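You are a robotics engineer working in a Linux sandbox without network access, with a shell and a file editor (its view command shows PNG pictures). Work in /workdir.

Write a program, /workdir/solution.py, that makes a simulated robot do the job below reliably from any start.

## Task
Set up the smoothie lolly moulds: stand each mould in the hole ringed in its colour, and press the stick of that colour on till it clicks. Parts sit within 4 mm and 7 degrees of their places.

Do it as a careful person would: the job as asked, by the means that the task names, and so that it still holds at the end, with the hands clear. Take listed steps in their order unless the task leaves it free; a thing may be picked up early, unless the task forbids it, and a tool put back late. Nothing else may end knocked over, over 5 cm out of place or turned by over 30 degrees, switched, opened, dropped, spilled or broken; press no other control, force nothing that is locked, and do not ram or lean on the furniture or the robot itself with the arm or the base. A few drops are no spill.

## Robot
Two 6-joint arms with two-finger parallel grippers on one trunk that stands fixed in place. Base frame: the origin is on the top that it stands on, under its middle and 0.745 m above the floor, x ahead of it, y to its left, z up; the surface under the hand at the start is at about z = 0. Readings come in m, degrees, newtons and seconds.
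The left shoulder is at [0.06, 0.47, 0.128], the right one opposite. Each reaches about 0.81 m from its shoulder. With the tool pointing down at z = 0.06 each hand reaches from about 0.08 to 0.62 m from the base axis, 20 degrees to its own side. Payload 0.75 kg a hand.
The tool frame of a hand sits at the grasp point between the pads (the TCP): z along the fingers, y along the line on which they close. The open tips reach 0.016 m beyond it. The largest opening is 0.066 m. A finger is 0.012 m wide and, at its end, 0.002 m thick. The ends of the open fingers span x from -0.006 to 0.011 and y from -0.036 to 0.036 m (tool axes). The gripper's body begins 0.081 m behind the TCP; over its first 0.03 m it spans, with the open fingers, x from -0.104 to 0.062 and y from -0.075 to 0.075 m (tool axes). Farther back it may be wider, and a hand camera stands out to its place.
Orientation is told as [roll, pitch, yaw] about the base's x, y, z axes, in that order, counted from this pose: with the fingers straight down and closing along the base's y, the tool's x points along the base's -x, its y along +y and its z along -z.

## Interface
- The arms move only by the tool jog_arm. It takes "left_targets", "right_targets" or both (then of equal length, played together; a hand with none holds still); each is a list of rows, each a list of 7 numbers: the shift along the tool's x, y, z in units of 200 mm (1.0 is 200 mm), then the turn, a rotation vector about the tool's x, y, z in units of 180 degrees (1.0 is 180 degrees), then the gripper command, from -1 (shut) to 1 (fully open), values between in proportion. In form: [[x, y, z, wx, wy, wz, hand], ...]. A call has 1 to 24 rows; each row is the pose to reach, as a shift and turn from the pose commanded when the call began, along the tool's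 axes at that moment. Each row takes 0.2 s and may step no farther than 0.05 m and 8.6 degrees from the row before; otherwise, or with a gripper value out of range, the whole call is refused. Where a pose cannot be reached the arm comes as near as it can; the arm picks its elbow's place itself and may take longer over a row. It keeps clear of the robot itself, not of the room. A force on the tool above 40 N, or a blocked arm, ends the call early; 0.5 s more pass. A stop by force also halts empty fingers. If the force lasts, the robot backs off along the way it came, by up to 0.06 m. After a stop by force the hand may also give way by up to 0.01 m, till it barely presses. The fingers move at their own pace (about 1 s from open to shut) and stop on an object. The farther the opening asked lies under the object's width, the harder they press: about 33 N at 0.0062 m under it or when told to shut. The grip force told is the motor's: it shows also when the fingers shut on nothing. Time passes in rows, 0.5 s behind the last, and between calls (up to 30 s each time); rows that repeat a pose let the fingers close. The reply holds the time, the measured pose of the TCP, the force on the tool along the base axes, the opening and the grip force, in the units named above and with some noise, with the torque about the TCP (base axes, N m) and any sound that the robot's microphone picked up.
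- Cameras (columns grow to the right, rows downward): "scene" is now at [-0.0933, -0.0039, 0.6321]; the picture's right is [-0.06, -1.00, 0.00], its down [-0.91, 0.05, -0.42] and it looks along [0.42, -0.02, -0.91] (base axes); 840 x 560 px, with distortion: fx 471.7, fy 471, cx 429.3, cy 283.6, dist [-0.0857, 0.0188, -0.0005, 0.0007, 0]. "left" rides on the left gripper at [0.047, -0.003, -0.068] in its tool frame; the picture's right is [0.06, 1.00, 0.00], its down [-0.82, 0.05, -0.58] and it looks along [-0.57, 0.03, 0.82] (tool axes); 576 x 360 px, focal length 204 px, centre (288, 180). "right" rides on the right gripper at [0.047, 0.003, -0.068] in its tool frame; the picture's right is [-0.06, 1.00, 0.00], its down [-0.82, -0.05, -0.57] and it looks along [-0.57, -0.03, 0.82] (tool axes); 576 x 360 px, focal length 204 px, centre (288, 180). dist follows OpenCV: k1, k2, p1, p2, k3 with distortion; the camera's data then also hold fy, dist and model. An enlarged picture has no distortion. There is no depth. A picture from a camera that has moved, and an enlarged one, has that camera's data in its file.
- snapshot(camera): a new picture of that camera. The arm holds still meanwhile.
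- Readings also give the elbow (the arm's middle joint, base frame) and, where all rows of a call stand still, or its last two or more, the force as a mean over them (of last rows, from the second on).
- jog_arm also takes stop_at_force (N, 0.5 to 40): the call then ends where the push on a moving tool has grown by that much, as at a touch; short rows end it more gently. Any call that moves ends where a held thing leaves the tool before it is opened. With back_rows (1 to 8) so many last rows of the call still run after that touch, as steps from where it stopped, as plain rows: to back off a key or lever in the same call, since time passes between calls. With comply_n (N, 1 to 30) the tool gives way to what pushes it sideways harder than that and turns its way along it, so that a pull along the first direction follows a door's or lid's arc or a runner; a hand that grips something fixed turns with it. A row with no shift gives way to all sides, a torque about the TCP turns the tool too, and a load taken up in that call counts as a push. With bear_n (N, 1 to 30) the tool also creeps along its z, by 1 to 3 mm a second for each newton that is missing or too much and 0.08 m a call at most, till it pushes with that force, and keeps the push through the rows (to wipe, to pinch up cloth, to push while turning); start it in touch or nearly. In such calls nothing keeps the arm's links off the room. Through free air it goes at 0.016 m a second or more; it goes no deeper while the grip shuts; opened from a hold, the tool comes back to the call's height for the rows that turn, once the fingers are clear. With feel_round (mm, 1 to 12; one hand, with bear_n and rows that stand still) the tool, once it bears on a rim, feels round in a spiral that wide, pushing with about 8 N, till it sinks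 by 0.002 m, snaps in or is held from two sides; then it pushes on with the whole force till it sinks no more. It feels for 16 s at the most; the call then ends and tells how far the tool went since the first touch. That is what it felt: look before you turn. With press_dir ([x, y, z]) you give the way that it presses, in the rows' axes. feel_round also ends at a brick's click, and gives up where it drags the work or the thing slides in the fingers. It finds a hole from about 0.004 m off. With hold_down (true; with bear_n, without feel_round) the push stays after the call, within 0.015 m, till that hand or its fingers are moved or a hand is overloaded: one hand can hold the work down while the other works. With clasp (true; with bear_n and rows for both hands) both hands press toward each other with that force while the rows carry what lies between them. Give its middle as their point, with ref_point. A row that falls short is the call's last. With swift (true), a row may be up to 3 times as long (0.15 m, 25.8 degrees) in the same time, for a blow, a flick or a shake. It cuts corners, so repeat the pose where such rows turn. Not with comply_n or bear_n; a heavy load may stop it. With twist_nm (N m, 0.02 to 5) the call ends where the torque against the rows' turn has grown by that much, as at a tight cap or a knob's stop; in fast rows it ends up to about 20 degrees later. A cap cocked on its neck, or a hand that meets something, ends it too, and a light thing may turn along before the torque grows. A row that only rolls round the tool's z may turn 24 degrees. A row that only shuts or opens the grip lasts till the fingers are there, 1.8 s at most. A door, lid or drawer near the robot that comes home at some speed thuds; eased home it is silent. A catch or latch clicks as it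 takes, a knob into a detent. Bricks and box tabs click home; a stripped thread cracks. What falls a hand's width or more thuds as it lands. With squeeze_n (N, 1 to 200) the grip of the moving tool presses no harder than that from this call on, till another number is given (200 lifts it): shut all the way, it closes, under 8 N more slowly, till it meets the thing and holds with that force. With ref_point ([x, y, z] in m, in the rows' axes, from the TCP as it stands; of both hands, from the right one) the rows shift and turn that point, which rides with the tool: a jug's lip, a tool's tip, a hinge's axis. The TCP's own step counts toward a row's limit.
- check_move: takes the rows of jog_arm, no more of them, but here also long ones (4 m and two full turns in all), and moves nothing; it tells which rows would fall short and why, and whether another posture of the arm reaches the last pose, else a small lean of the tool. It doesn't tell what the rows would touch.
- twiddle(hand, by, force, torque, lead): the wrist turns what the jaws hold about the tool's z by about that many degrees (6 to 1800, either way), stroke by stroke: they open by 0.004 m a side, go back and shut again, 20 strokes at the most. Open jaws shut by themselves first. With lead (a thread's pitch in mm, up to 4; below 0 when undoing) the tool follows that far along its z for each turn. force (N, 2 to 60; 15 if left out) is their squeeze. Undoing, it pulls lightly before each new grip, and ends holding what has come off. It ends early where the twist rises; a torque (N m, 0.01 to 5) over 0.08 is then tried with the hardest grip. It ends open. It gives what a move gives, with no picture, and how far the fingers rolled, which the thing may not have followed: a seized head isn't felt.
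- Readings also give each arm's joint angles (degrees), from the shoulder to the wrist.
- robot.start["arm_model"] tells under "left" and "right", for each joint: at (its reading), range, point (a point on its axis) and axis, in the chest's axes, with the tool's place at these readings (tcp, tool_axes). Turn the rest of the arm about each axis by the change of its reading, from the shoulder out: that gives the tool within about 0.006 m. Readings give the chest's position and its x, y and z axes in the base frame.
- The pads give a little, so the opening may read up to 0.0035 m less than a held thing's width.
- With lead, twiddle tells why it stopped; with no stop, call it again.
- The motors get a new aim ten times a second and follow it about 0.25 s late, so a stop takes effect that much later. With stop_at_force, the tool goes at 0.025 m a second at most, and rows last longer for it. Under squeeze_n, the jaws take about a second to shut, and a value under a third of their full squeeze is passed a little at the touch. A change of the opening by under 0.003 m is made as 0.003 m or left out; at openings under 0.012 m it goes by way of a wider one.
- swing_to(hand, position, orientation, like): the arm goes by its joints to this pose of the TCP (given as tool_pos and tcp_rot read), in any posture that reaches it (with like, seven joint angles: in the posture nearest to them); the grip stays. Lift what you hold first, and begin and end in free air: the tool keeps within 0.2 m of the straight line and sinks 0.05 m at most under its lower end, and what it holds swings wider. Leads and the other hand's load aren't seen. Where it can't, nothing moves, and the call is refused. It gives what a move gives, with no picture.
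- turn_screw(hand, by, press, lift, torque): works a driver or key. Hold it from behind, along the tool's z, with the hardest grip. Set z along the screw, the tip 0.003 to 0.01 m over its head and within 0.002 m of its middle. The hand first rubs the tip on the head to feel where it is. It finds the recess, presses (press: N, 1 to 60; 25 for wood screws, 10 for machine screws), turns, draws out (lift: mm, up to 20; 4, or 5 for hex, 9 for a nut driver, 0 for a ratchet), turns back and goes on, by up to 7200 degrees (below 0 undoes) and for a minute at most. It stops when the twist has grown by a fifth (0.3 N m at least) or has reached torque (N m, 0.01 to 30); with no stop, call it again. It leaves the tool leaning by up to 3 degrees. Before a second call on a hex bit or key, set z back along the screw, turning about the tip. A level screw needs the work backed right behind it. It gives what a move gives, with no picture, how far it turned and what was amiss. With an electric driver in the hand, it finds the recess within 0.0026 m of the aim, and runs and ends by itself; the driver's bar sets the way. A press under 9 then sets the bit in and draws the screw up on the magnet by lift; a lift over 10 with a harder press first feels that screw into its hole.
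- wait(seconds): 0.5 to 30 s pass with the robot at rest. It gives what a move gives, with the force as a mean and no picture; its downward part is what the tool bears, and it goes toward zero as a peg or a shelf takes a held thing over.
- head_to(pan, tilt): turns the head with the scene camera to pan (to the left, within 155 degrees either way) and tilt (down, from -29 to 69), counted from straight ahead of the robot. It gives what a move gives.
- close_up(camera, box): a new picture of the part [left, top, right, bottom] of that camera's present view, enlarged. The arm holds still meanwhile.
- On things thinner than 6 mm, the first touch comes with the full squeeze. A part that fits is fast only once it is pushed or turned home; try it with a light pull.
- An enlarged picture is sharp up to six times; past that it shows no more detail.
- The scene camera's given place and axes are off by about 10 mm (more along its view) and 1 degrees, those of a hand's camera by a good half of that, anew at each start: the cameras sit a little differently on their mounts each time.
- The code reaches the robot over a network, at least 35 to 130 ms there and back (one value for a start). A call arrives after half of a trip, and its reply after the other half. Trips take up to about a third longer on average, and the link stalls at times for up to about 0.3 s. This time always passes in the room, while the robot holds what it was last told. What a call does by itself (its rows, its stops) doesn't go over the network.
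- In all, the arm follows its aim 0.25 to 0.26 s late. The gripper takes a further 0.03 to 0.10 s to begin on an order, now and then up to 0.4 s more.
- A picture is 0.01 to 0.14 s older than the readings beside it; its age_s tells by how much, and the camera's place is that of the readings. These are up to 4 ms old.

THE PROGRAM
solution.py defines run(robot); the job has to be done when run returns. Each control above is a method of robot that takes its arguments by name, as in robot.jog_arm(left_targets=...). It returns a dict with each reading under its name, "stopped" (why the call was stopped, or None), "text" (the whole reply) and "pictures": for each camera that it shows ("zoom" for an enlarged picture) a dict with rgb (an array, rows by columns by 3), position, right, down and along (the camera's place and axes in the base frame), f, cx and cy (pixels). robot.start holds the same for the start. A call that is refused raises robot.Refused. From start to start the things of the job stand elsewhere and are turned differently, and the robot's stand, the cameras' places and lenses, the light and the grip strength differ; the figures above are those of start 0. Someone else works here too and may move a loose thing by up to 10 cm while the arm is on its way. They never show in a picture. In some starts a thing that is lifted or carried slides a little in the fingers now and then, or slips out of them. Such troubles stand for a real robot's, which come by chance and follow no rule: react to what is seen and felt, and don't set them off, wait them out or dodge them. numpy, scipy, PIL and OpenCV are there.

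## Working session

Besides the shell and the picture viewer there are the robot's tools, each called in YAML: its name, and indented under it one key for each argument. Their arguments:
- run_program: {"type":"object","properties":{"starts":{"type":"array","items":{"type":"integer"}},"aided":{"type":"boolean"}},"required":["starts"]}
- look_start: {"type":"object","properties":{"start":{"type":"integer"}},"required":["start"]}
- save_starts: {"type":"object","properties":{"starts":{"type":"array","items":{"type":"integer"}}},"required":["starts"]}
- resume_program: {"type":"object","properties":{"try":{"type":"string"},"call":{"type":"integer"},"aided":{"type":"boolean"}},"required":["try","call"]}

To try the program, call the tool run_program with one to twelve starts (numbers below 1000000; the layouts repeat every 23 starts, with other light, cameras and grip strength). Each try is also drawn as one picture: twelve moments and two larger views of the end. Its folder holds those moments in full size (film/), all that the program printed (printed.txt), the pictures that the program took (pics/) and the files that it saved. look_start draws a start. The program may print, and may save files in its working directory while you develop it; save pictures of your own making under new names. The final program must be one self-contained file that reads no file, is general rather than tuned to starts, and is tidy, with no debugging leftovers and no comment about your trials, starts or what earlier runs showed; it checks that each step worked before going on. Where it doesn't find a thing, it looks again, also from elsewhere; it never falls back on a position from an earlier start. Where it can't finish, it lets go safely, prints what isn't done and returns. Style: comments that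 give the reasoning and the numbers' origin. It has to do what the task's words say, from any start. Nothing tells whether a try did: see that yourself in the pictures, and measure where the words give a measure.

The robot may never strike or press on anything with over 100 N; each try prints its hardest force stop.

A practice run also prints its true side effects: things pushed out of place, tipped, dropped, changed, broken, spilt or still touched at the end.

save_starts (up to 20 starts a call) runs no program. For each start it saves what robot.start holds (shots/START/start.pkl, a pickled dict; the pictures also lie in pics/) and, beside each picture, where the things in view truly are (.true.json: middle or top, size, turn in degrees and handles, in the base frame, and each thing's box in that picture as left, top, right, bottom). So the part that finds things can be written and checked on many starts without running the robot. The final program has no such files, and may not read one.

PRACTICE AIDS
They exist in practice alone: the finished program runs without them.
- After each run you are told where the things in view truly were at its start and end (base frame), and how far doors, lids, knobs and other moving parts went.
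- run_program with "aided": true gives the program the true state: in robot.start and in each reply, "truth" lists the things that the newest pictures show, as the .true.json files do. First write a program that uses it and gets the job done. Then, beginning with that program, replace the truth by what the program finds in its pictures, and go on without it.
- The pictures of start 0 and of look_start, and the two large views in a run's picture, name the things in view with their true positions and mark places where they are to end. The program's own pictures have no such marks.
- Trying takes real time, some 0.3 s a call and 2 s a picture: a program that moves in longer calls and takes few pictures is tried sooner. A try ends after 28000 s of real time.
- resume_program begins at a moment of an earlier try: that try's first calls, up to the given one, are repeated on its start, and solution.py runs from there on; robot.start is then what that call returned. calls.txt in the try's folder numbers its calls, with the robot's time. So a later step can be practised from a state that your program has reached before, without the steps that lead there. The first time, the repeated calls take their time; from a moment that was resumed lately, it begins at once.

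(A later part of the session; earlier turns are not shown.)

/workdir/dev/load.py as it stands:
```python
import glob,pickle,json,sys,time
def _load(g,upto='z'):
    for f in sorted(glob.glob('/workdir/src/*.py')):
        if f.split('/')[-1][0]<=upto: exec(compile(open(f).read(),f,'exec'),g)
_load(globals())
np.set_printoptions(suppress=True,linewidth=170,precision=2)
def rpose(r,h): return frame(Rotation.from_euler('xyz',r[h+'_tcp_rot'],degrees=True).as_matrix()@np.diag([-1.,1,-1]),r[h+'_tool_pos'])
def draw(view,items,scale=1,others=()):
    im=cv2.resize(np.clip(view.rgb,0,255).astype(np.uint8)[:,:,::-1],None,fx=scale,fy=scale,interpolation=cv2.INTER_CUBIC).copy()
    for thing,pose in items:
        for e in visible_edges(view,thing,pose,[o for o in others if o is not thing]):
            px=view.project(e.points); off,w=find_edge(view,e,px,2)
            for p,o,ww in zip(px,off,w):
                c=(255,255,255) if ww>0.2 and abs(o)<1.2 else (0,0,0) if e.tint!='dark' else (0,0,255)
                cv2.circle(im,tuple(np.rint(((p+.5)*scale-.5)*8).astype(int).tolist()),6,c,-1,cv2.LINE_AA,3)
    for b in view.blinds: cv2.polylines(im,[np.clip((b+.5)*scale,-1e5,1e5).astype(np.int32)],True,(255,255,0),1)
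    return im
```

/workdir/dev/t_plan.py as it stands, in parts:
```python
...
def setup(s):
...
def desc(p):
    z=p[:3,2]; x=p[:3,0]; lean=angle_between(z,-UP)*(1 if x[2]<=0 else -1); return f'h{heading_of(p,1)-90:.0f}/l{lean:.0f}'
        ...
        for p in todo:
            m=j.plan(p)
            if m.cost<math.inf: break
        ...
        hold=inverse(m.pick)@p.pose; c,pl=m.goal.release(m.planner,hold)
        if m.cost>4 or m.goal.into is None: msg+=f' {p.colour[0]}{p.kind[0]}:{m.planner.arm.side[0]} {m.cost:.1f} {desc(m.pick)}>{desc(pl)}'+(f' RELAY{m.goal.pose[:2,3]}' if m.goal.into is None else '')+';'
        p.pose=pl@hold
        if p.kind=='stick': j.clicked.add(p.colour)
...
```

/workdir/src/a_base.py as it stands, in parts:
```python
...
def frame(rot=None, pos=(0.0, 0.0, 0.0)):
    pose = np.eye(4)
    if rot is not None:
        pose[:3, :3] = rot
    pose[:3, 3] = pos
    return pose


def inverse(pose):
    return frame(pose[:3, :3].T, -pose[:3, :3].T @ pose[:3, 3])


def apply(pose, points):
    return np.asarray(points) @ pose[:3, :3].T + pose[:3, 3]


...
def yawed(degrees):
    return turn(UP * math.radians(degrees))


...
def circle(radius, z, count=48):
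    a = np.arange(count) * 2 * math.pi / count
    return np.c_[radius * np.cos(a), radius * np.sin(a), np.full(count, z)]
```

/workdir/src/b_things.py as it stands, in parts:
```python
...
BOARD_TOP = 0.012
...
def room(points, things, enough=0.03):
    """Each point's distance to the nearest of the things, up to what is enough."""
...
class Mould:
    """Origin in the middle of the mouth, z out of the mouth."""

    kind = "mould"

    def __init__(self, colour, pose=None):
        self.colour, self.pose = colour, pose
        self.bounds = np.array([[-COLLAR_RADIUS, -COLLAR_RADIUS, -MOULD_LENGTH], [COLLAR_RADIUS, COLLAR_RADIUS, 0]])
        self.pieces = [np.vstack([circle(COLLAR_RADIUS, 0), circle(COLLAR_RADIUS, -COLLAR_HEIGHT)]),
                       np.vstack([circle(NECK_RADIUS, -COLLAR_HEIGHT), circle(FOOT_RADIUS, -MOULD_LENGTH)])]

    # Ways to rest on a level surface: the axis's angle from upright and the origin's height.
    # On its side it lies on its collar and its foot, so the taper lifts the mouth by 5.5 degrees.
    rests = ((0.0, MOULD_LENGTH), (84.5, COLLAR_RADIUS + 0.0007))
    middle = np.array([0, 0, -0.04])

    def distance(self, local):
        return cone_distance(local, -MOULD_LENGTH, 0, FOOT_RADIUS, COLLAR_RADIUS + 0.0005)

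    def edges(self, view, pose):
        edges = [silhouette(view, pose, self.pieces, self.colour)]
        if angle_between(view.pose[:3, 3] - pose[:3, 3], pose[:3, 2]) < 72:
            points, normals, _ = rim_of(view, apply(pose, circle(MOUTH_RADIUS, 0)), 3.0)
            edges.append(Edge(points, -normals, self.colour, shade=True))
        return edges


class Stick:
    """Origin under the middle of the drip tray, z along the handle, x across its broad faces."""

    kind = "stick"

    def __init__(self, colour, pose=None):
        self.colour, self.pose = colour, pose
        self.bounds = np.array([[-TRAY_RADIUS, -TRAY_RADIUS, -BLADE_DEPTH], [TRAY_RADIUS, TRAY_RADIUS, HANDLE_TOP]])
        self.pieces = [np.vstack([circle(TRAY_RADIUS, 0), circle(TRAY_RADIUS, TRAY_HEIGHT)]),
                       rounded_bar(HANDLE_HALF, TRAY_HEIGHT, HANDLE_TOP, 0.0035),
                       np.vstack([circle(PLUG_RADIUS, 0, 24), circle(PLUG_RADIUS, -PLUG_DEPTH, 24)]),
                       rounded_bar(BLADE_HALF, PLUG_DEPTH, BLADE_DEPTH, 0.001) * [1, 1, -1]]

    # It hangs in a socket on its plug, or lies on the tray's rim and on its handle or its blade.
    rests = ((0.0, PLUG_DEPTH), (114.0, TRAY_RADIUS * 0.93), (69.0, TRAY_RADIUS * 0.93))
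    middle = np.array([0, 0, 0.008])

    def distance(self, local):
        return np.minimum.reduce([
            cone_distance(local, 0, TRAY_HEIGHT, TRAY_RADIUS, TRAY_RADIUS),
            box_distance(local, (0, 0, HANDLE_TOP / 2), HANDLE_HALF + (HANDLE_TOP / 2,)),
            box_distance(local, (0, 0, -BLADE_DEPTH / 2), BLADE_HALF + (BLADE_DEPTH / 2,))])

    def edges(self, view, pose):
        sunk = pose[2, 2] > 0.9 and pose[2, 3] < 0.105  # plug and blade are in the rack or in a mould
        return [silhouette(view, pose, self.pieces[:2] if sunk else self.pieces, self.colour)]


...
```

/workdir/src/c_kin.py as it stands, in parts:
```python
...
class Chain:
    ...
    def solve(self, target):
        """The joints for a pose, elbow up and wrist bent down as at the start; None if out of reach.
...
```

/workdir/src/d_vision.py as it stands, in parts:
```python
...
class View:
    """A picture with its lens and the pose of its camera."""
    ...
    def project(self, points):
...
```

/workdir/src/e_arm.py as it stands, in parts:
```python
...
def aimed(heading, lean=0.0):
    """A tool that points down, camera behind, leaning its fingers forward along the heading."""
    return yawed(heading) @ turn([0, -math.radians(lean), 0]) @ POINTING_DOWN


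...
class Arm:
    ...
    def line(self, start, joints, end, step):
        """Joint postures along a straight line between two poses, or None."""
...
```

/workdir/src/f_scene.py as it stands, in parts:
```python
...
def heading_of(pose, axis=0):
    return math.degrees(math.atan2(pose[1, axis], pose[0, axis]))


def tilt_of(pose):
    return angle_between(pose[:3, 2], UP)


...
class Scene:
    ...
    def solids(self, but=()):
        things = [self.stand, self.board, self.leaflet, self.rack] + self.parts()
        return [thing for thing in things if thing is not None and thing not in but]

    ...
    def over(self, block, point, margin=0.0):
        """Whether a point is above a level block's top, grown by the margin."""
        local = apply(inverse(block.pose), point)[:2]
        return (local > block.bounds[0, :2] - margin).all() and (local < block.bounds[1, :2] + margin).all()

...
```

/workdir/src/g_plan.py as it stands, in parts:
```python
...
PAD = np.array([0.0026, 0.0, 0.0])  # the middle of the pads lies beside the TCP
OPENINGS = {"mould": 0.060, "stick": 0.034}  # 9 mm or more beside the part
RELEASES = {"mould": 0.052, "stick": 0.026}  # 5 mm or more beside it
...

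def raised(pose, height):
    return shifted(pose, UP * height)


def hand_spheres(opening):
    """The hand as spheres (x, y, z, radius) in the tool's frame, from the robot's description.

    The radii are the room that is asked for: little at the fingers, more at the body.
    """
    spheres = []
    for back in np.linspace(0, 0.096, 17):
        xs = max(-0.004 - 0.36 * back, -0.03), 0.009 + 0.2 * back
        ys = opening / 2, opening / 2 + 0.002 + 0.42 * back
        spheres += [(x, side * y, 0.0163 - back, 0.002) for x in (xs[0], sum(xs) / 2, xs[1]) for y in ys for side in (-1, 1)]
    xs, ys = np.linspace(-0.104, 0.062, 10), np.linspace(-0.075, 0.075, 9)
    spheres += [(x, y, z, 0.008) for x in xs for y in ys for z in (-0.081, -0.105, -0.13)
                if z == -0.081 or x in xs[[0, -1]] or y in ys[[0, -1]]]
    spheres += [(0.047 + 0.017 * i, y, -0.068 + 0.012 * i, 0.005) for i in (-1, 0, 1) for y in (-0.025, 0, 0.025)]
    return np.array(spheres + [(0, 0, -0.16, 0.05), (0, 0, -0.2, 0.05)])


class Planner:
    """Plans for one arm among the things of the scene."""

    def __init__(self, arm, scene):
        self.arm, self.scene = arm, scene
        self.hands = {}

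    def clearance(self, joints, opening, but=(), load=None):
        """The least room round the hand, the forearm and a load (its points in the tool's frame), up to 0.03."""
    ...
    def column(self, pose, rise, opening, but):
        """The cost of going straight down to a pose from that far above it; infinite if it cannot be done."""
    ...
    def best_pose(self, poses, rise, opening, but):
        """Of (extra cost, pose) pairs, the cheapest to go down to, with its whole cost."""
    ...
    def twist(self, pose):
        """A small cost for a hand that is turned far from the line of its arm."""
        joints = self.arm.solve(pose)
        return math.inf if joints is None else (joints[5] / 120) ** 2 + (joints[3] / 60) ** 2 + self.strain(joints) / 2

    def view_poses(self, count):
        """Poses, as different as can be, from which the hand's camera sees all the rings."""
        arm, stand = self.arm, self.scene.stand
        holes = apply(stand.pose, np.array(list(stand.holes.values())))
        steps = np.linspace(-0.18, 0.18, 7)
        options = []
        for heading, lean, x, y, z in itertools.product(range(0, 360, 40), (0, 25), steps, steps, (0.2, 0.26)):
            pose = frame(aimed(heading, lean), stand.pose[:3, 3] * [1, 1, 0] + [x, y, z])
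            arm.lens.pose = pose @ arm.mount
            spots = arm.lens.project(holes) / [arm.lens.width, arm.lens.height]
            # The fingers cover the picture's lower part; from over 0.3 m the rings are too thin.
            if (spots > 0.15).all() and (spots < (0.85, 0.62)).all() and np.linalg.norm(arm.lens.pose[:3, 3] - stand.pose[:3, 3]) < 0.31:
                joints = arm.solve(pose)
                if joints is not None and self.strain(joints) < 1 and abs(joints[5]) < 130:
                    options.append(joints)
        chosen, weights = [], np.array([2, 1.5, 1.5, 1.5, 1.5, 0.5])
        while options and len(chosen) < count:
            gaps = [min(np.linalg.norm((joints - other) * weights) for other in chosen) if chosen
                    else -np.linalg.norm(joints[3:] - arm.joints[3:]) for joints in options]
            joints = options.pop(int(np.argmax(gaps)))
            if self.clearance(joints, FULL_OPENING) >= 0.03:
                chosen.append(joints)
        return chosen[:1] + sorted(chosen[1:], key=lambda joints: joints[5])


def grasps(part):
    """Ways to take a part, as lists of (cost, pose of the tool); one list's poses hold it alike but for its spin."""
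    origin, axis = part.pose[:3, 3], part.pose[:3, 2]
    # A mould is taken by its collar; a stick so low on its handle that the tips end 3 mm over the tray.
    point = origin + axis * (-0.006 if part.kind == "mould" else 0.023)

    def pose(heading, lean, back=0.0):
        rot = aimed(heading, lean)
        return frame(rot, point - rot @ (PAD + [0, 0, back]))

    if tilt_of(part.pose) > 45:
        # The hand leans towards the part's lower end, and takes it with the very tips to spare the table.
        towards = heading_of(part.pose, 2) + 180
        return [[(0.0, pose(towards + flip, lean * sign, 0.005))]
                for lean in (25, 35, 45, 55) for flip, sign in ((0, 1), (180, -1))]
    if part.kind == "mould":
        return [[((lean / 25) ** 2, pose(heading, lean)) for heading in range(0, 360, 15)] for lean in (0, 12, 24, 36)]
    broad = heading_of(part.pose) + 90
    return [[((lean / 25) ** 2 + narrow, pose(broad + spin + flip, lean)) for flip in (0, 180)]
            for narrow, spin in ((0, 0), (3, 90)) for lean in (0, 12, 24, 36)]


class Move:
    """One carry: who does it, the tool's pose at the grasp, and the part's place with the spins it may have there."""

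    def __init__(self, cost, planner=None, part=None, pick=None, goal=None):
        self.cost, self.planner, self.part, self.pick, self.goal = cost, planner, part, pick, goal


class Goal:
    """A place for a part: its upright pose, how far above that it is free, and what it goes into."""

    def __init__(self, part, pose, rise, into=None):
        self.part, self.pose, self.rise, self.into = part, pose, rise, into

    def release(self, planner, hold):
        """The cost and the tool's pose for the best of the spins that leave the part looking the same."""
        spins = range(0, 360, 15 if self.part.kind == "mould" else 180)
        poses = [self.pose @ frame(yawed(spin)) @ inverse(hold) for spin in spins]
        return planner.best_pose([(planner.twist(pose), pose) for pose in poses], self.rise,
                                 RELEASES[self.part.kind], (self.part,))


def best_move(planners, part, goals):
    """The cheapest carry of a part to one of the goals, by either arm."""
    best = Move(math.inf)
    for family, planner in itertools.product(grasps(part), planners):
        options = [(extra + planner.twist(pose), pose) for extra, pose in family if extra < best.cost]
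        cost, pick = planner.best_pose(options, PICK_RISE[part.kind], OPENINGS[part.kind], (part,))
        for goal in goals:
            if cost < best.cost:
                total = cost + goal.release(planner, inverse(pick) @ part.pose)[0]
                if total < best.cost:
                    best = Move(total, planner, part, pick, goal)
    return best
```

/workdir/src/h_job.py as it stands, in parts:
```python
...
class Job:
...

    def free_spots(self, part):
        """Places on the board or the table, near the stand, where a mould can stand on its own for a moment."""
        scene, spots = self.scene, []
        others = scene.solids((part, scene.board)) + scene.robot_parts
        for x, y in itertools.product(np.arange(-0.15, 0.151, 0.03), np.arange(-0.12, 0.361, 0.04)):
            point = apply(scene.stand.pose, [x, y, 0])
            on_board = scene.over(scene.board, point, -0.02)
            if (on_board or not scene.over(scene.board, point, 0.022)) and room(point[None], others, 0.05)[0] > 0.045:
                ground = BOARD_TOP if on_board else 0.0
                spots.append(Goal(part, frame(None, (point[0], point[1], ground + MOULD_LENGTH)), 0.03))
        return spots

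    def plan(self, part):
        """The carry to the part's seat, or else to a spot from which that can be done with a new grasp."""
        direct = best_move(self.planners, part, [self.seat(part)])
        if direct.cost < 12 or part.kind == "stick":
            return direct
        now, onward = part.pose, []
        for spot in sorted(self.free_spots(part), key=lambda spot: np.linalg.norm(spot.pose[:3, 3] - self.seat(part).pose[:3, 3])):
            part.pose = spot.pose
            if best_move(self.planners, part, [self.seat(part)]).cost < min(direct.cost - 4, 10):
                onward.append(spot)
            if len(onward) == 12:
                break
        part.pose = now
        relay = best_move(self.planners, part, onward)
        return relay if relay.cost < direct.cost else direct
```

```bash
cd /workdir && python3 - <<'E'
p='src/g_plan.py'; s=open(p).read()
s=s.replace("self.clearance(joints, FULL_OPENING) >= 0.03:","self.clearance(joints, FULL_OPENING) > 0.028:")
a=s.index('def grasps(part)'); b=s.index('class Move')
s=s[:a]+'''def grasps(part):
    """Ways to take a part, as lists of (cost, pose of the tool); one list's poses hold it alike but for its spin."""

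    def pose(along, heading, lean, back=0.0):
        rot = aimed(heading, lean)
        return frame(rot, apply(part.pose, [0, 0, along]) - rot @ (PAD + [0, 0, back]))

    best = part.grips[0]
    if tilt_of(part.pose) > 45:
        # Leaning towards the part's lower end shares the quarter turn between taking and
        # setting down. The part is taken with the very tips, to spare the table.
        towards = heading_of(part.pose, 2) + 180
        return [[(float(along != best), pose(along, towards + flip, lean * sign, 0.005))] for along in part.grips
                for lean in (35, 45, 25, 55, 12, 0, -15, -30) for flip, sign in ((0, 1), (180, -1))]
    if part.kind == "mould":
        return [[((lean / 25) ** 2, pose(best, heading, lean)) for heading in range(0, 360, 15)] for lean in (0, 12, 24, 36)]
    broad = heading_of(part.pose) + 90
    return [[((lean / 25) ** 2 + narrow, pose(best, broad + spin + flip, lean)) for flip in (0, 180)]
            for narrow, spin in ((0, 0), (3, 90)) for lean in (0, 12, 24, 36)]


'''+s[b:]
s=s.replace('''        spins = range(0, 360, 15 if self.part.kind == "mould" else 180)
''','''        spins = range(0, 360, 360 if tilt_of(self.pose) > 45 else 15 if self.part.kind == "mould" else 180)
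''')
s=s.replace('''A place for a part: its upright pose,''','''A place for a part: its pose there,''')
open(p,'w').write(s)
p='src/b_things.py'; s=open(p).read()
s=s.replace('''    middle = np.array([0, 0, -0.04])
''','''    middle = np.array([0, 0, -0.04])
    grips = (-0.006, -0.035, -0.06)  # places along the axis; the collar is best
''')
s=s.replace('''    middle = np.array([0, 0, 0.008])
''','''    middle = np.array([0, 0, 0.008])
    grips = (0.023,)  # so low on the handle that the fingertips end 3 mm over the tray
''')
open(p,'w').write(s)
p='src/h_job.py'; s=open(p).read()
a=s.index('    def free_spots')
s=s[:a]+'''    def free_spots(self, part):
        """Places on the board or the table where a mould can stand for a moment, then ones where it can lie."""
        scene, spots = self.scene, ([], [])
        others = scene.solids((part, scene.board)) + scene.robot_parts
        lying = tilt_of(part.pose) > 45
        for x, y in itertools.product(np.arange(-0.15, 0.151, 0.03), np.arange(-0.12, 0.561, 0.04)):
            point = apply(scene.stand.pose, [x, y, -0.03])
            gap = room(point[None], others, 0.1)[0]
            for spot, (_, height), size in zip(spots, part.rests, (0.02, 0.05) if lying else (0.02,)):
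                on_board = scene.over(scene.board, point, -size)
                if gap > size + 0.025 and (on_board or not scene.over(scene.board, point, size)):
                    for rot in [np.eye(3)] if height > 0.05 else [yawed(h) @ part.pose[:3, :3] for h in range(0, 360, 45)]:
                        origin = np.r_[(point - rot @ part.middle)[:2], on_board * BOARD_TOP + height]
                        spot.append(Goal(part, frame(rot, origin), 0.03))
        return spots

    def plan(self, part):
        """The carry to the part's seat, or else to a spot from which that can be done with a new grasp."""
        seat, now = self.seat(part), part.pose
        direct = best_move(self.planners, part, [seat])
        if direct.cost < 7 or part.kind == "stick":
            return direct
        between = (now[:3, 3] + seat.pose[:3, 3]) / 2
        for spots in self.free_spots(part):
            onward = []
            for spot in sorted(spots, key=lambda spot: np.linalg.norm(spot.pose[:3, 3] - between))[:150]:
                part.pose = spot.pose
                if best_move(self.planners, part, [seat], min(direct.cost - 3, 4)).part:
                    onward.append(spot)
                if len(onward) == 12:
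                    break
            part.pose = now
            relay = best_move(self.planners, part, onward, min(direct.cost, 6))
            if relay.part:
                return relay
        return direct
'''
open(p,'w').write(s)
p='src/g_plan.py'; s=open(p).read()
s=s.replace('''def best_move(planners, part, goals):
    """The cheapest carry of a part to one of the goals, by either arm."""
    best = Move(math.inf)''','''def best_move(planners, part, goals, limit=math.inf):
    """The cheapest carry of a part to one of the goals, by either arm; without a part if none is under the limit."""
    best = Move(limit)''')
open(p,'w').write(s)
E
sed -i 's/if s==18 and k==.purple.: h=-8/if s==18 and k=="purple": h=-26/; s/if m.cost>4 or m.goal.into is None:/if m.cost>3 or m.goal.into is None or tilt_of(p.pose)>40:/; s/RELAY{m.goal.pose\[:2,3\]}/RELAY{m.goal.pose[:3,3]}/' dev/t_plan.py
(python3 dev/t_plan.py $(seq 0 2 22) > /tmp/a.txt 2>&1 & python3 dev/t_plan.py $(seq 1 2 22) > /tmp/b.txt 2>&1; wait; sort -n /tmp/a.txt /tmp/b.txt); python3 -c "
import cv2
a=cv2.imread('shots/18/pics/000_scene.png'); cv2.imwrite('dev/t.png',a)"
```

```text
0 st[0.23 0.02] views [7, 7]: ok 1s
1 st[0.23 0.07] views [7, 7]: gs:r 3.9 h87/l36>h90/l36; bs:r 3.1 h80/l12>h90/l12; rs:r 3.6 h78/l36>h90/l36; ok 0s
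2 st[0.23 0.02] views [7, 7]: pm:l 2.0 h78/l-35>h0/l49; ok 1s
3 st[0.23 0.02] views [7, 7]: ok 1s
4 st[ 0.23 -0.03] views [7, 7]: om:l 0.4 h-74/l-15>h-119/l-15 RELAY[0.19 0.2  0.03]; om:l 3.0 h61/l-35>h-30/l49; ok 15s
5 st[0.23 0.02] views [7, 7]: ok 0s
6 st[0.23 0.02] views [7, 7]: ok 1s
7 st[0.23 0.02] views [7, 7]: om:l 3.7 h-85/l-30>h50/l-30 RELAY[0.14 0.23 0.03]; om:l 2.2 h-130/l-35>h-15/l49; ok 16s
8 st[0.28 0.07] views [7, 7]: gm:l 2.6 h-80/l45>h15/l-40; gs:r 5.5 h87/l36>h90/l36; bs:r 4.1 h80/l24>h90/l24; rs:r 3.8 h78/l36>h90/l36; ok 1s
9 st[ 0.28 -0.03] views [7, 7]: ok 0s
10 st[ 0.28 -0.03] views [7, 7]: bm:l 4.5 h-178/l-12>h-150/l72; ok 1s
11 st[ 0.28 -0.13] views [7, 7]: pm:l 0.0 h-45/l0>h-60/l0 RELAY[0.25 0.15 0.1 ]; pm:r 3.4 h60/l36>h-0/l36; ok 2s
12 st[ 0.28 -0.08] views [7, 7]: pm:l 1.5 h80/l-35>h-90/l50; ok 1s
13 st[ 0.28 -0.03] views [7, 7]: gm:l 2.8 h-258/l-35>h0/l49; ok 1s
14 st[ 0.23 -0.03] views [7, 7]: ok 1s
15 st[ 0.23 -0.03] views [7, 7]: om:l 1.2 h-85/l-30>h5/l-30 RELAY[0.16 0.21 0.03]; om:l 1.8 h-175/l-45>h-45/l39; ok 14s
16 st[0.23 0.02] views [7, 7]: bm:l 2.2 h-179/l-35>h0/l49; NO-orange-mould NO-orange-mould NO-orange-mould NO-orange-mould NO-orange-mould NO-orange-mould NO-orange-mould LEFT 179s
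17 st[0.28 0.07] views [7, 7]: gs:r 5.5 h87/l36>h90/l36; bs:r 4.1 h80/l24>h90/l24; rs:r 3.8 h78/l36>h90/l36; ok 0s
18 st[0.23 0.07] views [7, 7]: NO-purple-mould NO-purple-mould NO-purple-mould NO-purple-mould om:l 5.5 h-264/l-25>h-15/l59; NO-purple-mould NO-purple-mould gs:r 3.8 h87/l36>h90/l36; NO-purple-mould bs:r 3.1 h80/l12>h90/l12; NO-purple-mould rs:r 3.6 h78/l36>h90/l36; NO-purple-mould NO-purple-mould NO-purple-mould LEFT 318s
19 st[ 0.28 -0.08] views [7, 7]: pm:l 3.7 h-75/l36>h-75/l36; ok 1s
20 st[0.23 0.02] views [7, 7]: om:l 3.1 h-210/l24>h-75/l24; ok 1s
21 st[ 0.23 -0.03] views [7, 7]: ok 0s
22 st[ 0.23 -0.03] views [7, 7]: bm:l 2.1 h-190/l-35>h0/l50; gm:l 2.7 h-75/l25>h-180/l-59; ok 2s
```

View /workdir/dev/t.png

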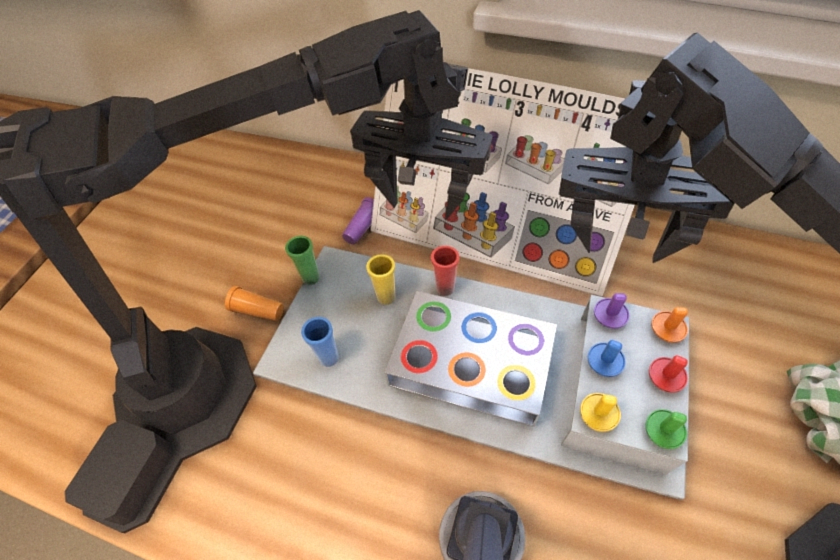

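```bash
cd /workdir && cat > dev/d5.py <<'E'
from t_plan import *
for s,k in [(16,'orange'),(18,'purple')]:
    T={t['name']:t for t in json.load(open(f'shots/{s}/pics/000_scene.true.json'))['things']}
    print(T[f'{k} lolly mould'],T['lolly leaflet'],T['grey drying board'])
    j=setup(s); p=j.scene.moulds[k]; pl=j.planners[0]; print(s,k,p.pose[:3,3].round(3),heading_of(p.pose,2),round(tilt_of(p.pose)))
    out=[]
    for fam in grasps(p):
        pose=fam[0][1]; q=pl.arm.chain.solve(pose)
        if q is not None: out.append((round(pl.clearance(q,.06,(p,))*1000),desc(pose),round(apply(inverse(p.pose),pose[:3,3])[2],3),q.round(),round(pl.column(pose,.065,.06,(p,)),1)))
    for o in sorted(out,key=lambda o:-o[0])[:6]: print(o)
a=cv2.imread('shots/18/pics/000_scene.png')[150:290,300:440]; b=cv2.imread('shots/18/pics/000_left.png'); c=cv2.imread('shots/16/pics/000_scene.png')
cv2.imwrite('dev/t.png',np.vstack([np.hstack([cv2.resize(a,(360,360),interpolation=cv2.INTER_CUBIC),b[:,:480]]),c]))
E
python3 dev/d5.py
```

```text
{'name': 'orange lolly mould', 'centre': [0.181, 0.391, 0.018], 'size': [0.042, 0.042, 0.086], 'yaw': -8.0, 'tilt': 85, 'foot_top_z': [-0.016, 0.051], 'box': [218, 255, 278, 293]} {'name': 'lolly leaflet', 'centre': [0.511, 0.0, 0.133], 'size': [0.42, 0.193, 0.265], 'yaw': -89.0, 'tilt': 0, 'foot_top_z': [0.0, 0.265], 'box': [398, 15, 706, 241]} {'name': 'grey drying board', 'centre': [0.246, 0.02, 0.039], 'size': [0.62, 0.26, 0.077], 'yaw': -90.0, 'tilt': 0, 'foot_top_z': [0.0, 0.077], 'box': [271, 195, 686, 424]}
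16 orange [0.19 0.43 0.02] 82.0 84
(1, 'h-98/l-30', np.float64(-0.064), array([ 62.,  -3., 146., -19.,  64., -23.]), np.float64(2.6))
(-11, 'h-98/l-30', np.float64(-0.039), array([ 58.,  -7., 150., -21.,  63., -26.]), inf)
(-13, 'h-98/l-15', np.float64(-0.063), array([ 54., -14., 152., -13.,  54., -36.]), inf)
(-20, 'h82/l30', np.float64(-0.06), array([ 62.,  -4., 146., -19.,  64., 156.]), inf)
(-24, 'h-98/l-15', np.float64(-0.038), array([ 48., -18., 154., -14.,  55., -41.]), inf)
(-24, 'h82/l30', np.float64(-0.035), array([ 58.,  -8., 150., -21.,  63., 153.]), inf)
{'name': 'purple lolly mould', 'centre': [0.441, 0.333, 0.018], 'size': [0.042, 0.042, 0.086], 'yaw': 64.0, 'tilt': 85, 'foot_top_z': [-0.012, 0.047], 'box': [342, 197, 374, 245]} {'name': 'lolly leaflet', 'centre': [0.517, 0.098, 0.133], 'size': [0.42, 0.193, 0.265], 'yaw': -94.0, 'tilt': 0, 'foot_top_z': [0.0, 0.265], 'box': [371, 68, 635, 297]} {'name': 'grey drying board', 'centre': [0.246, 0.07, 0.039], 'size': [0.62, 0.26, 0.077], 'yaw': -90.0, 'tilt': 0, 'foot_top_z': [0.0, 0.077], 'box': [253, 246, 690, 502]}
18 purple [0.48 0.31 0.02] -26.0 84
(-2, 'h-26/l15', np.float64(-0.058), array([ 19.,  10., 121.,   3.,  34., -10.]), inf)
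(-4, 'h-206/l0', np.float64(-0.062), array([ 19.,  17., 109.,   0.,  54., 173.]), inf)
(-6, 'h-26/l30', np.float64(-0.035), array([ 18.,   9., 127.,  16.,  14., -23.]), inf)
(-9, 'h-206/l-15', np.float64(-0.038), array([ 19.,  13., 116.,   3.,  36., 171.]), inf)
(-9, 'h-26/l30', np.float64(-0.06), array([ 17.,   6., 133.,  21.,  12., -28.]), inf)
(-15, 'h-206/l-30', np.float64(-0.064), array([ 17.,   6., 134.,  23.,  12., 150.]), inf)
```

View /workdir/dev/t.png

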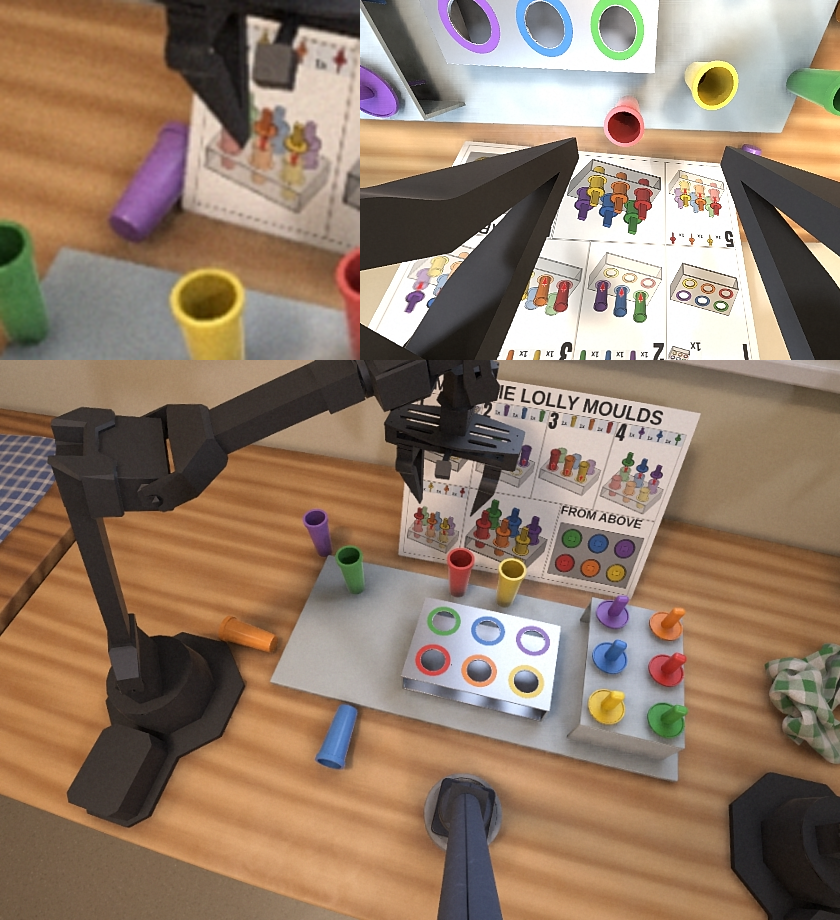

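```bash
cd /workdir && cat > dev/d6.py <<'E'
from load import *
out=[]
for s,side in [(18,'right'),(17,'left'),(11,'right'),(9,'right'),(19,'left'),(21,'right')]:
    d=pickle.load(open(f'shots/{s}/start.pkl','rb')); v=View(d['pictures']['scene']); P=rpose(d,side)
    im=cv2.resize(np.clip(255*(v.rgb/255)**.6,0,255).astype(np.uint8)[:,:,::-1],None,fx=2,fy=2,interpolation=cv2.INTER_CUBIC)
    box=np.array([(x,y,z) for x in (-.104,.062) for y in (-.075,.075) for z in (-.081,-.111)]); px=v.project(apply(P,box))*2
    for i in range(8):
        for j in (1,2,4):
            if not i&j: cv2.line(im,tuple(px[i].astype(int).tolist()),tuple(px[i|j].astype(int).tolist()),(0,255,255),1)
    for q in v.project(apply(P,np.array([[0,.033,.016],[0,-.033,.016],[.047,0,-.068],[0,0,-.2]])))*2: cv2.circle(im,tuple(q.astype(int).tolist()),3,(0,0,255),-1)
    c=(v.project(apply(P,[0,0,-.08]))*2).astype(int); im=cv2.copyMakeBorder(im,400,400,400,400,0); out.append(im[c[1]+190:c[1]+610,c[0]+170:c[0]+630])
cv2.imwrite('dev/t.png',np.vstack([np.hstack(out[:3]),np.hstack(out[3:])]))
E
python3 dev/d6.py; ls runs/004_start0/film
```

```text
00_0s.png
01_11s.png
02_28s.png
03_40s.png
04_51s.png
05_68s.png
06_80s.png
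07_102s.png
08_115s.png
09_130s.png
10_154s.png
11_169s.png
```

View /workdir/dev/t.png

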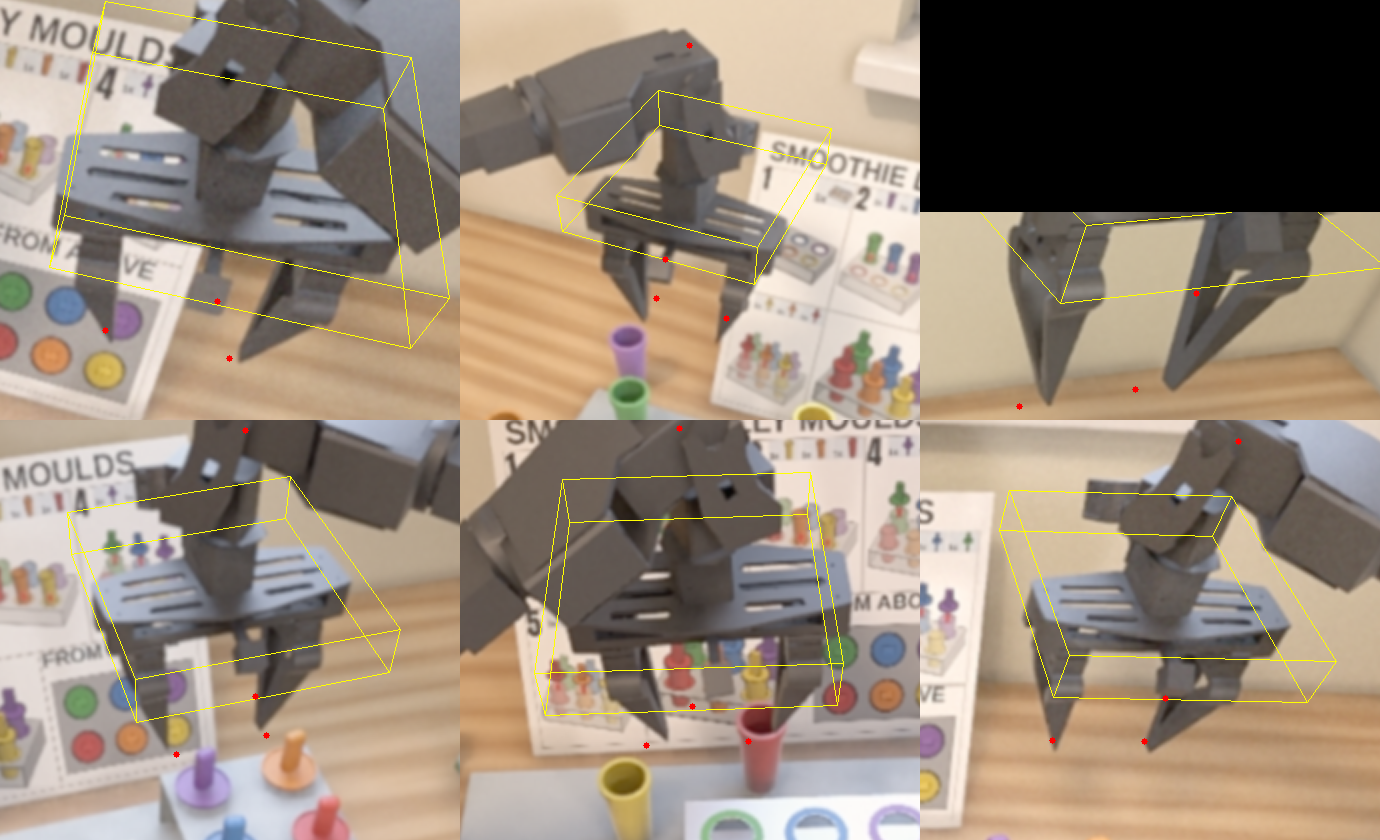

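View /workdir/runs/004_start0/film.png

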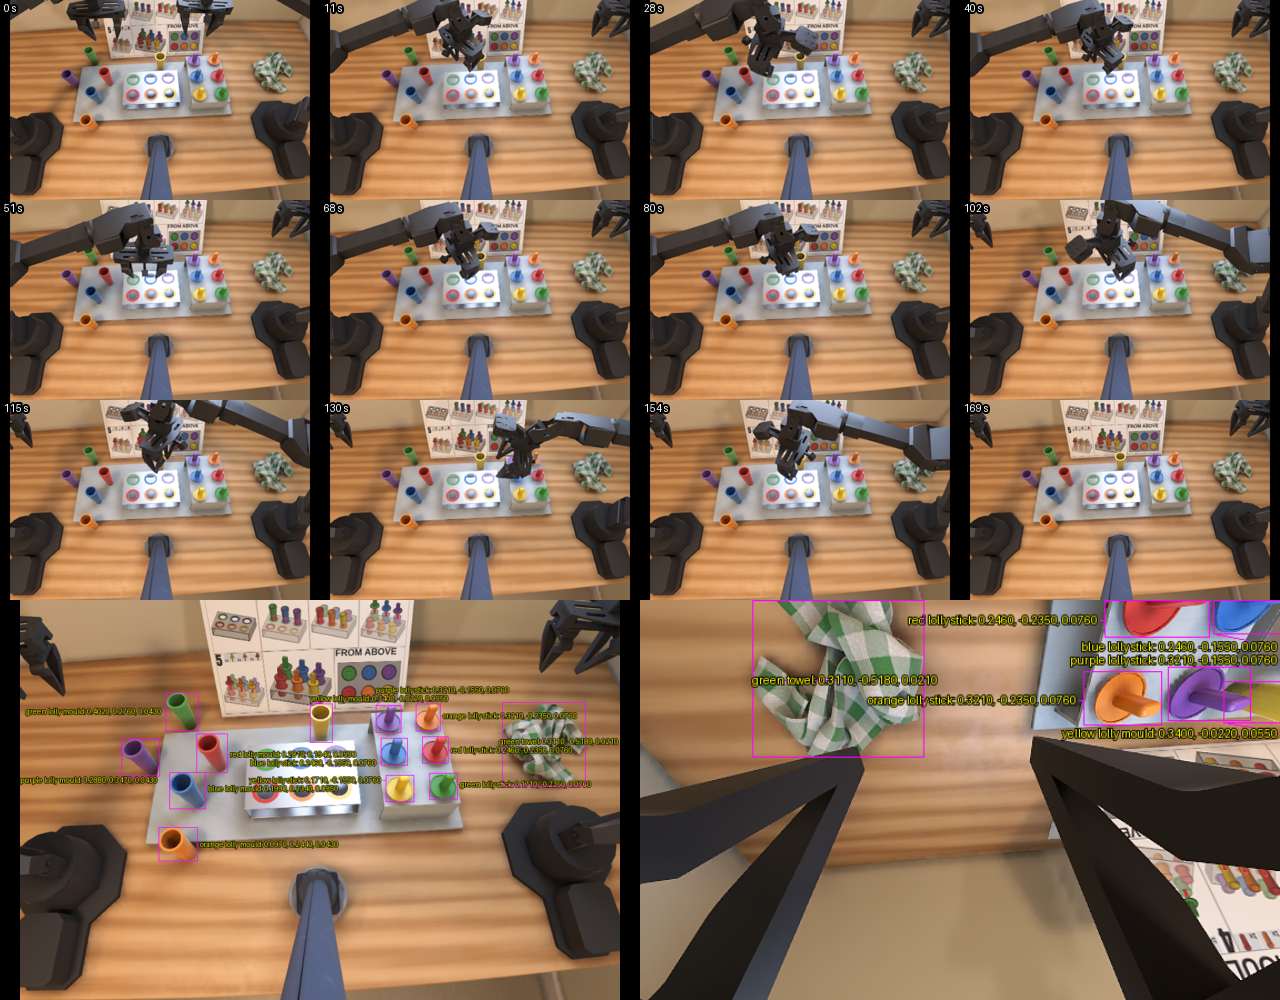

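```bash
cd /workdir && python3 - <<'E'
p='src/g_plan.py'; s=open(p).read()
a=s.index('OPENINGS = '); b=s.index('def raised')
s=s[:a]+'''TAKING_GAP, LEAVING_GAP = 0.018, 0.010  # how much wider than a part the fingers open
PICK_RISE = 0.07  # high enough for a look at the part, and to draw a stick's blade from its socket


'''+s[b:]
a=s.index('    xs, ys = np.linspace(-0.104'); b=s.index('class Planner')
s=s[:a]+'''    boxes = (((-0.038, -0.078, -0.115), (0.038, 0.078, -0.081), 0.007),  # the fingers' rail
             ((-0.108, -0.035, -0.160), (-0.040, 0.035, -0.085), 0.007),  # the bracket on its back
             ((0.038, -0.014, -0.105), (0.062, 0.014, -0.059), 0.005))  # the camera
    for low, high, radius in boxes:
        axes = [np.linspace(a, b, int((b - a) / 0.019) + 2) for a, b in zip(low, high)]
        spheres += [point + (radius,) for point in itertools.product(*axes) if np.isin(point, low + high).any()]
    return np.array(spheres + [(0, 0, z, 0.045) for z in (-0.14, -0.17, -0.2)])


'''+s[b:]
a=s.index('def grasps(part)')
s=s[:a]+'''class Grasp:
    """A planner's arm at a pose on a part, the part's width there, and the cost."""

    def __init__(self, cost, planner, pose, width):
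        self.cost, self.planner, self.pose, self.width = cost, planner, pose, width


def grasp_families(part):
    """Ways to take a part: its width there, and (cost, tool pose) pairs that hold it alike but for its spin."""

    def pose(along, heading, lean, back=0.0):
        rot = aimed(heading, lean)
        return frame(rot, apply(part.pose, [0, 0, along]) - rot @ (PAD + [0, 0, back]))

    best, width = part.grips[0]
    if tilt_of(part.pose) > 45:
        # Leaning towards the part's lower end shares the quarter turn between taking and
        # setting down. The part is taken with the very tips, to spare the table.
        towards = heading_of(part.pose, 2) + 180
        return [(width, [(float(along != best), pose(along, towards + flip, lean * sign, 0.005 + (along < -0.02) * 0.004))])
                for along, width in part.grips for lean in (35, 45, 25, 55, 12, 0, -15, -30)
                for flip, sign in ((0, 1), (180, -1))]
    leans = (0, 12, 24, 36)
    if part.kind == "mould":
        return [(width, [((lean / 25) ** 2, pose(best, heading, lean)) for heading in range(0, 360, 15)]) for lean in leans]
    broad = heading_of(part.pose) + 90
    return [(2 * half, [((lean / 25) ** 2 + narrow, pose(best, broad + spin + flip, lean)) for flip in (0, 180)])
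            for narrow, spin, half in zip((0, 3), (0, 90), HANDLE_HALF) for lean in leans]


def grasps(planners, part):
    """The best grasp of each family that an arm can carry out, cheapest first."""
    found = []
    for (width, family), planner in itertools.product(grasp_families(part), planners):
        options = [(extra + planner.twist(pose), pose) for extra, pose in family]
        cost, pose = planner.best_pose(options, PICK_RISE, width + TAKING_GAP, (part,))
        if pose is not None:
            found.append(Grasp(cost, planner, pose, width))
    return sorted(found, key=lambda grasp: grasp.cost)


class Goal:
    """A place for a part: its pose there, how far above that it is free, and what it goes into."""

    def __init__(self, part, pose, rise, into=None):
        self.part, self.pose, self.rise, self.into = part, pose, rise, into

    def release(self, grasp, hold):
        """The cost and the tool's pose for the best of the spins that leave the part looking the same."""
        spins = range(0, 360, 360 if tilt_of(self.pose) > 45 else 15 if self.part.kind == "mould" else 180)
        poses = [self.pose @ frame(yawed(spin)) @ inverse(hold) for spin in spins]
        return grasp.planner.best_pose([(grasp.planner.twist(pose), pose) for pose in poses], self.rise,
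                                       grasp.width + LEAVING_GAP, (self.part,))

    def best_carry(self, options):
        """The cost of the cheapest carry to this place, and its grasp."""
        best = (math.inf, None)
        for grasp in options:
            if grasp.cost < best[0]:
                cost = grasp.cost + self.release(grasp, inverse(grasp.pose) @ self.part.pose)[0]
                best = min(best, (cost, grasp), key=lambda entry: entry[0])
        return best
'''
open(p,'w').write(s)
p='src/b_things.py'; s=open(p).read()
s=s.replace("    grips = (-0.006, -0.035, -0.06)  # places along the axis; the collar is best","    grips = ((-0.006, 0.042), (-0.035, 0.035), (-0.06, 0.031))  # places along the axis and widths; the collar is best")
s=s.replace("    grips = (0.023,)  #","    grips = ((0.023, 0.017),)  #")
open(p,'w').write(s)
p='src/h_job.py'; s=open(p).read()
a=s.index('    def plan(self')
s=s[:a]+'''    def plan(self, part):
        """The grasp and the goal: the part's seat, or else a spot from which that is easier with a new grasp."""
        seat, now, options = self.seat(part), part.pose, grasps(self.planners, part)
        direct, grasp = seat.best_carry(options)
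        # A second carry has its own risks, counted as 3; a total of 8 is good enough to stop searching.
        best = (direct, grasp, seat)
        if options and part.kind == "mould":
            between = (now[:3, 3] + seat.pose[:3, 3]) / 2
            for spots in self.free_spots(part):
                for spot in sorted(spots, key=lambda spot: np.linalg.norm(spot.pose[:3, 3] - between))[:200]:
                    if best[0] < max(8, options[0].cost + 6):
                        break
                    first, grasp = spot.best_carry(options[:6])
                    if first + 3 < best[0]:
                        part.pose = spot.pose
                        second = seat.best_carry(grasps(self.planners, part))[0]
                        part.pose = now
                        best = min(best, (first + 3 + second, grasp, spot), key=lambda entry: entry[0])
        return best[1:]
'''
open(p,'w').write(s)
p='dev/t_plan.py'; s=open(p).read()
a=s.index('            m=j.plan(p)'); b=s.index("        p.pose=pl@hold")
s=s[:a]+'''            g,goal=j.plan(p)
            if g: break
            msg+=f' NO-{p.colour}-{p.kind}'
        else: break
        hold=inverse(g.pose)@p.pose; c,pl=goal.release(g,hold)
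        if g.cost+c>3 or goal.into is None or tilt_of(p.pose)>40: msg+=f' {p.colour[0]}{p.kind[0]}:{g.planner.arm.side[0]} {g.cost:.1f}+{c:.1f} w{g.width*1000:.0f} {desc(g.pose)}>{desc(pl)}'+(f' RELAY{goal.pose[:3,3]}' if goal.into is None else '')+';'
'''+s[b:]
open(p,'w').write(s)
E
(python3 dev/t_plan.py $(seq 0 2 22) > /tmp/a.txt 2>&1 & python3 dev/t_plan.py $(seq 1 2 22) > /tmp/b.txt 2>&1; wait; sort -n /tmp/a.txt /tmp/b.txt | sed 's/views \[7, 7\]//')
```

```text
0 st[0.23 0.02] : ok 1s
1 st[0.23 0.07] : gs:r 2.8+1.1 w11 h87/l36>h90/l36; rs:r 2.8+0.8 w11 h78/l36>h90/l36; ok 1s
2 st[0.23 0.02] : pm:l 0.5+1.5 w42 h78/l-35>h0/l49; ok 2s
3 st[0.23 0.02] : ok 2s
4 st[ 0.23 -0.03] : om:l 0.1+0.9 w42 h-74/l-15>h61/l-15 RELAY[0.21 0.18 0.03]; om:r 0.4+2.3 w42 h61/l35>h0/l-49; ok 15s
5 st[0.23 0.02] : ok 1s
6 st[0.23 0.02] : ok 1s
7 st[0.23 0.02] : om:l 1.2+0.3 w31 h-85/l0>h5/l-0 RELAY[0.19 0.22 0.03]; om:l 1.1+1.0 w42 h-175/l-45>h-45/l39; ok 14s
8 st[0.28 0.07] : gm:l 2.1+0.4 w42 h-80/l45>h15/l-40; gs:r 2.9+2.6 w11 h87/l36>h90/l36; bs:r 2.4+1.4 w11 h80/l24>h90/l24; rs:r 2.9+0.9 w11 h78/l36>h90/l36; ok 2s
9 st[ 0.28 -0.03] : ok 1s
10 st[ 0.28 -0.03] : bm:l 0.8+1.8 w42 h-178/l-25>h-135/l59; ok 2s
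11 st[ 0.28 -0.13] : pm:l 0.0+0.1 w42 h-45/l0>h-60/l0 RELAY[0.37 0.03 0.1 ]; ok 2s
12 st[ 0.28 -0.08] : pm:l 0.9+0.7 w42 h80/l-35>h-90/l50; ok 2s
13 st[ 0.28 -0.03] : gm:l 1.1+1.5 w42 h-258/l-35>h-150/l49; ok 2s
14 st[ 0.23 -0.03] : ok 1s
15 st[ 0.23 -0.03] : om:l 0.8+0.4 w42 h-85/l-15>h5/l-15 RELAY[0.19 0.17 0.03]; om:l 1.1+0.8 w42 h-175/l-45>h-45/l39; ok 14s
16 st[0.23 0.02] : bm:l 0.5+1.7 w42 h-179/l-35>h0/l49; om:l 1.6+0.8 w31 h-98/l-30>h-8/l-30 RELAY[0.19 0.23 0.03]; om:l 1.4+1.0 w42 h-188/l-45>h-45/l39; ok 9s
17 st[0.28 0.07] : gs:r 2.9+2.6 w11 h87/l36>h90/l36; bs:r 2.4+1.3 w11 h80/l24>h90/l24; rs:r 2.9+0.9 w11 h78/l36>h90/l36; ok 1s
18 st[0.23 0.07] : pm:l 2.9+0.6 w31 h-26/l15>h-26/l15 RELAY[0.38 0.45 0.02]; pm:l 0.2+1.5 w42 h-26/l-35>h-150/l49; om:l 0.7+1.0 w42 h-84/l-30>h-174/l-30 RELAY[0.21 0.27 0.03]; om:l 0.4+1.8 w42 h6/l-35>h0/l49; gs:r 2.8+1.1 w11 h87/l36>h90/l36; rs:r 2.8+0.8 w11 h78/l36>h90/l36; ok 19s
19 st[ 0.28 -0.08] : pm:l 3.3+0.4 w42 h-75/l36>h-75/l36; ok 1s
20 st[0.23 0.02] : om:l 3.0+0.0 w42 h-210/l24>h-75/l24; ok 1s
21 st[ 0.23 -0.03] : ok 1s
22 st[ 0.23 -0.03] : bm:l 0.6+1.5 w42 h-190/l-35>h0/l50; gm:l 1.1+1.7 w42 h-255/l-35>h0/l49; ok 2s
```

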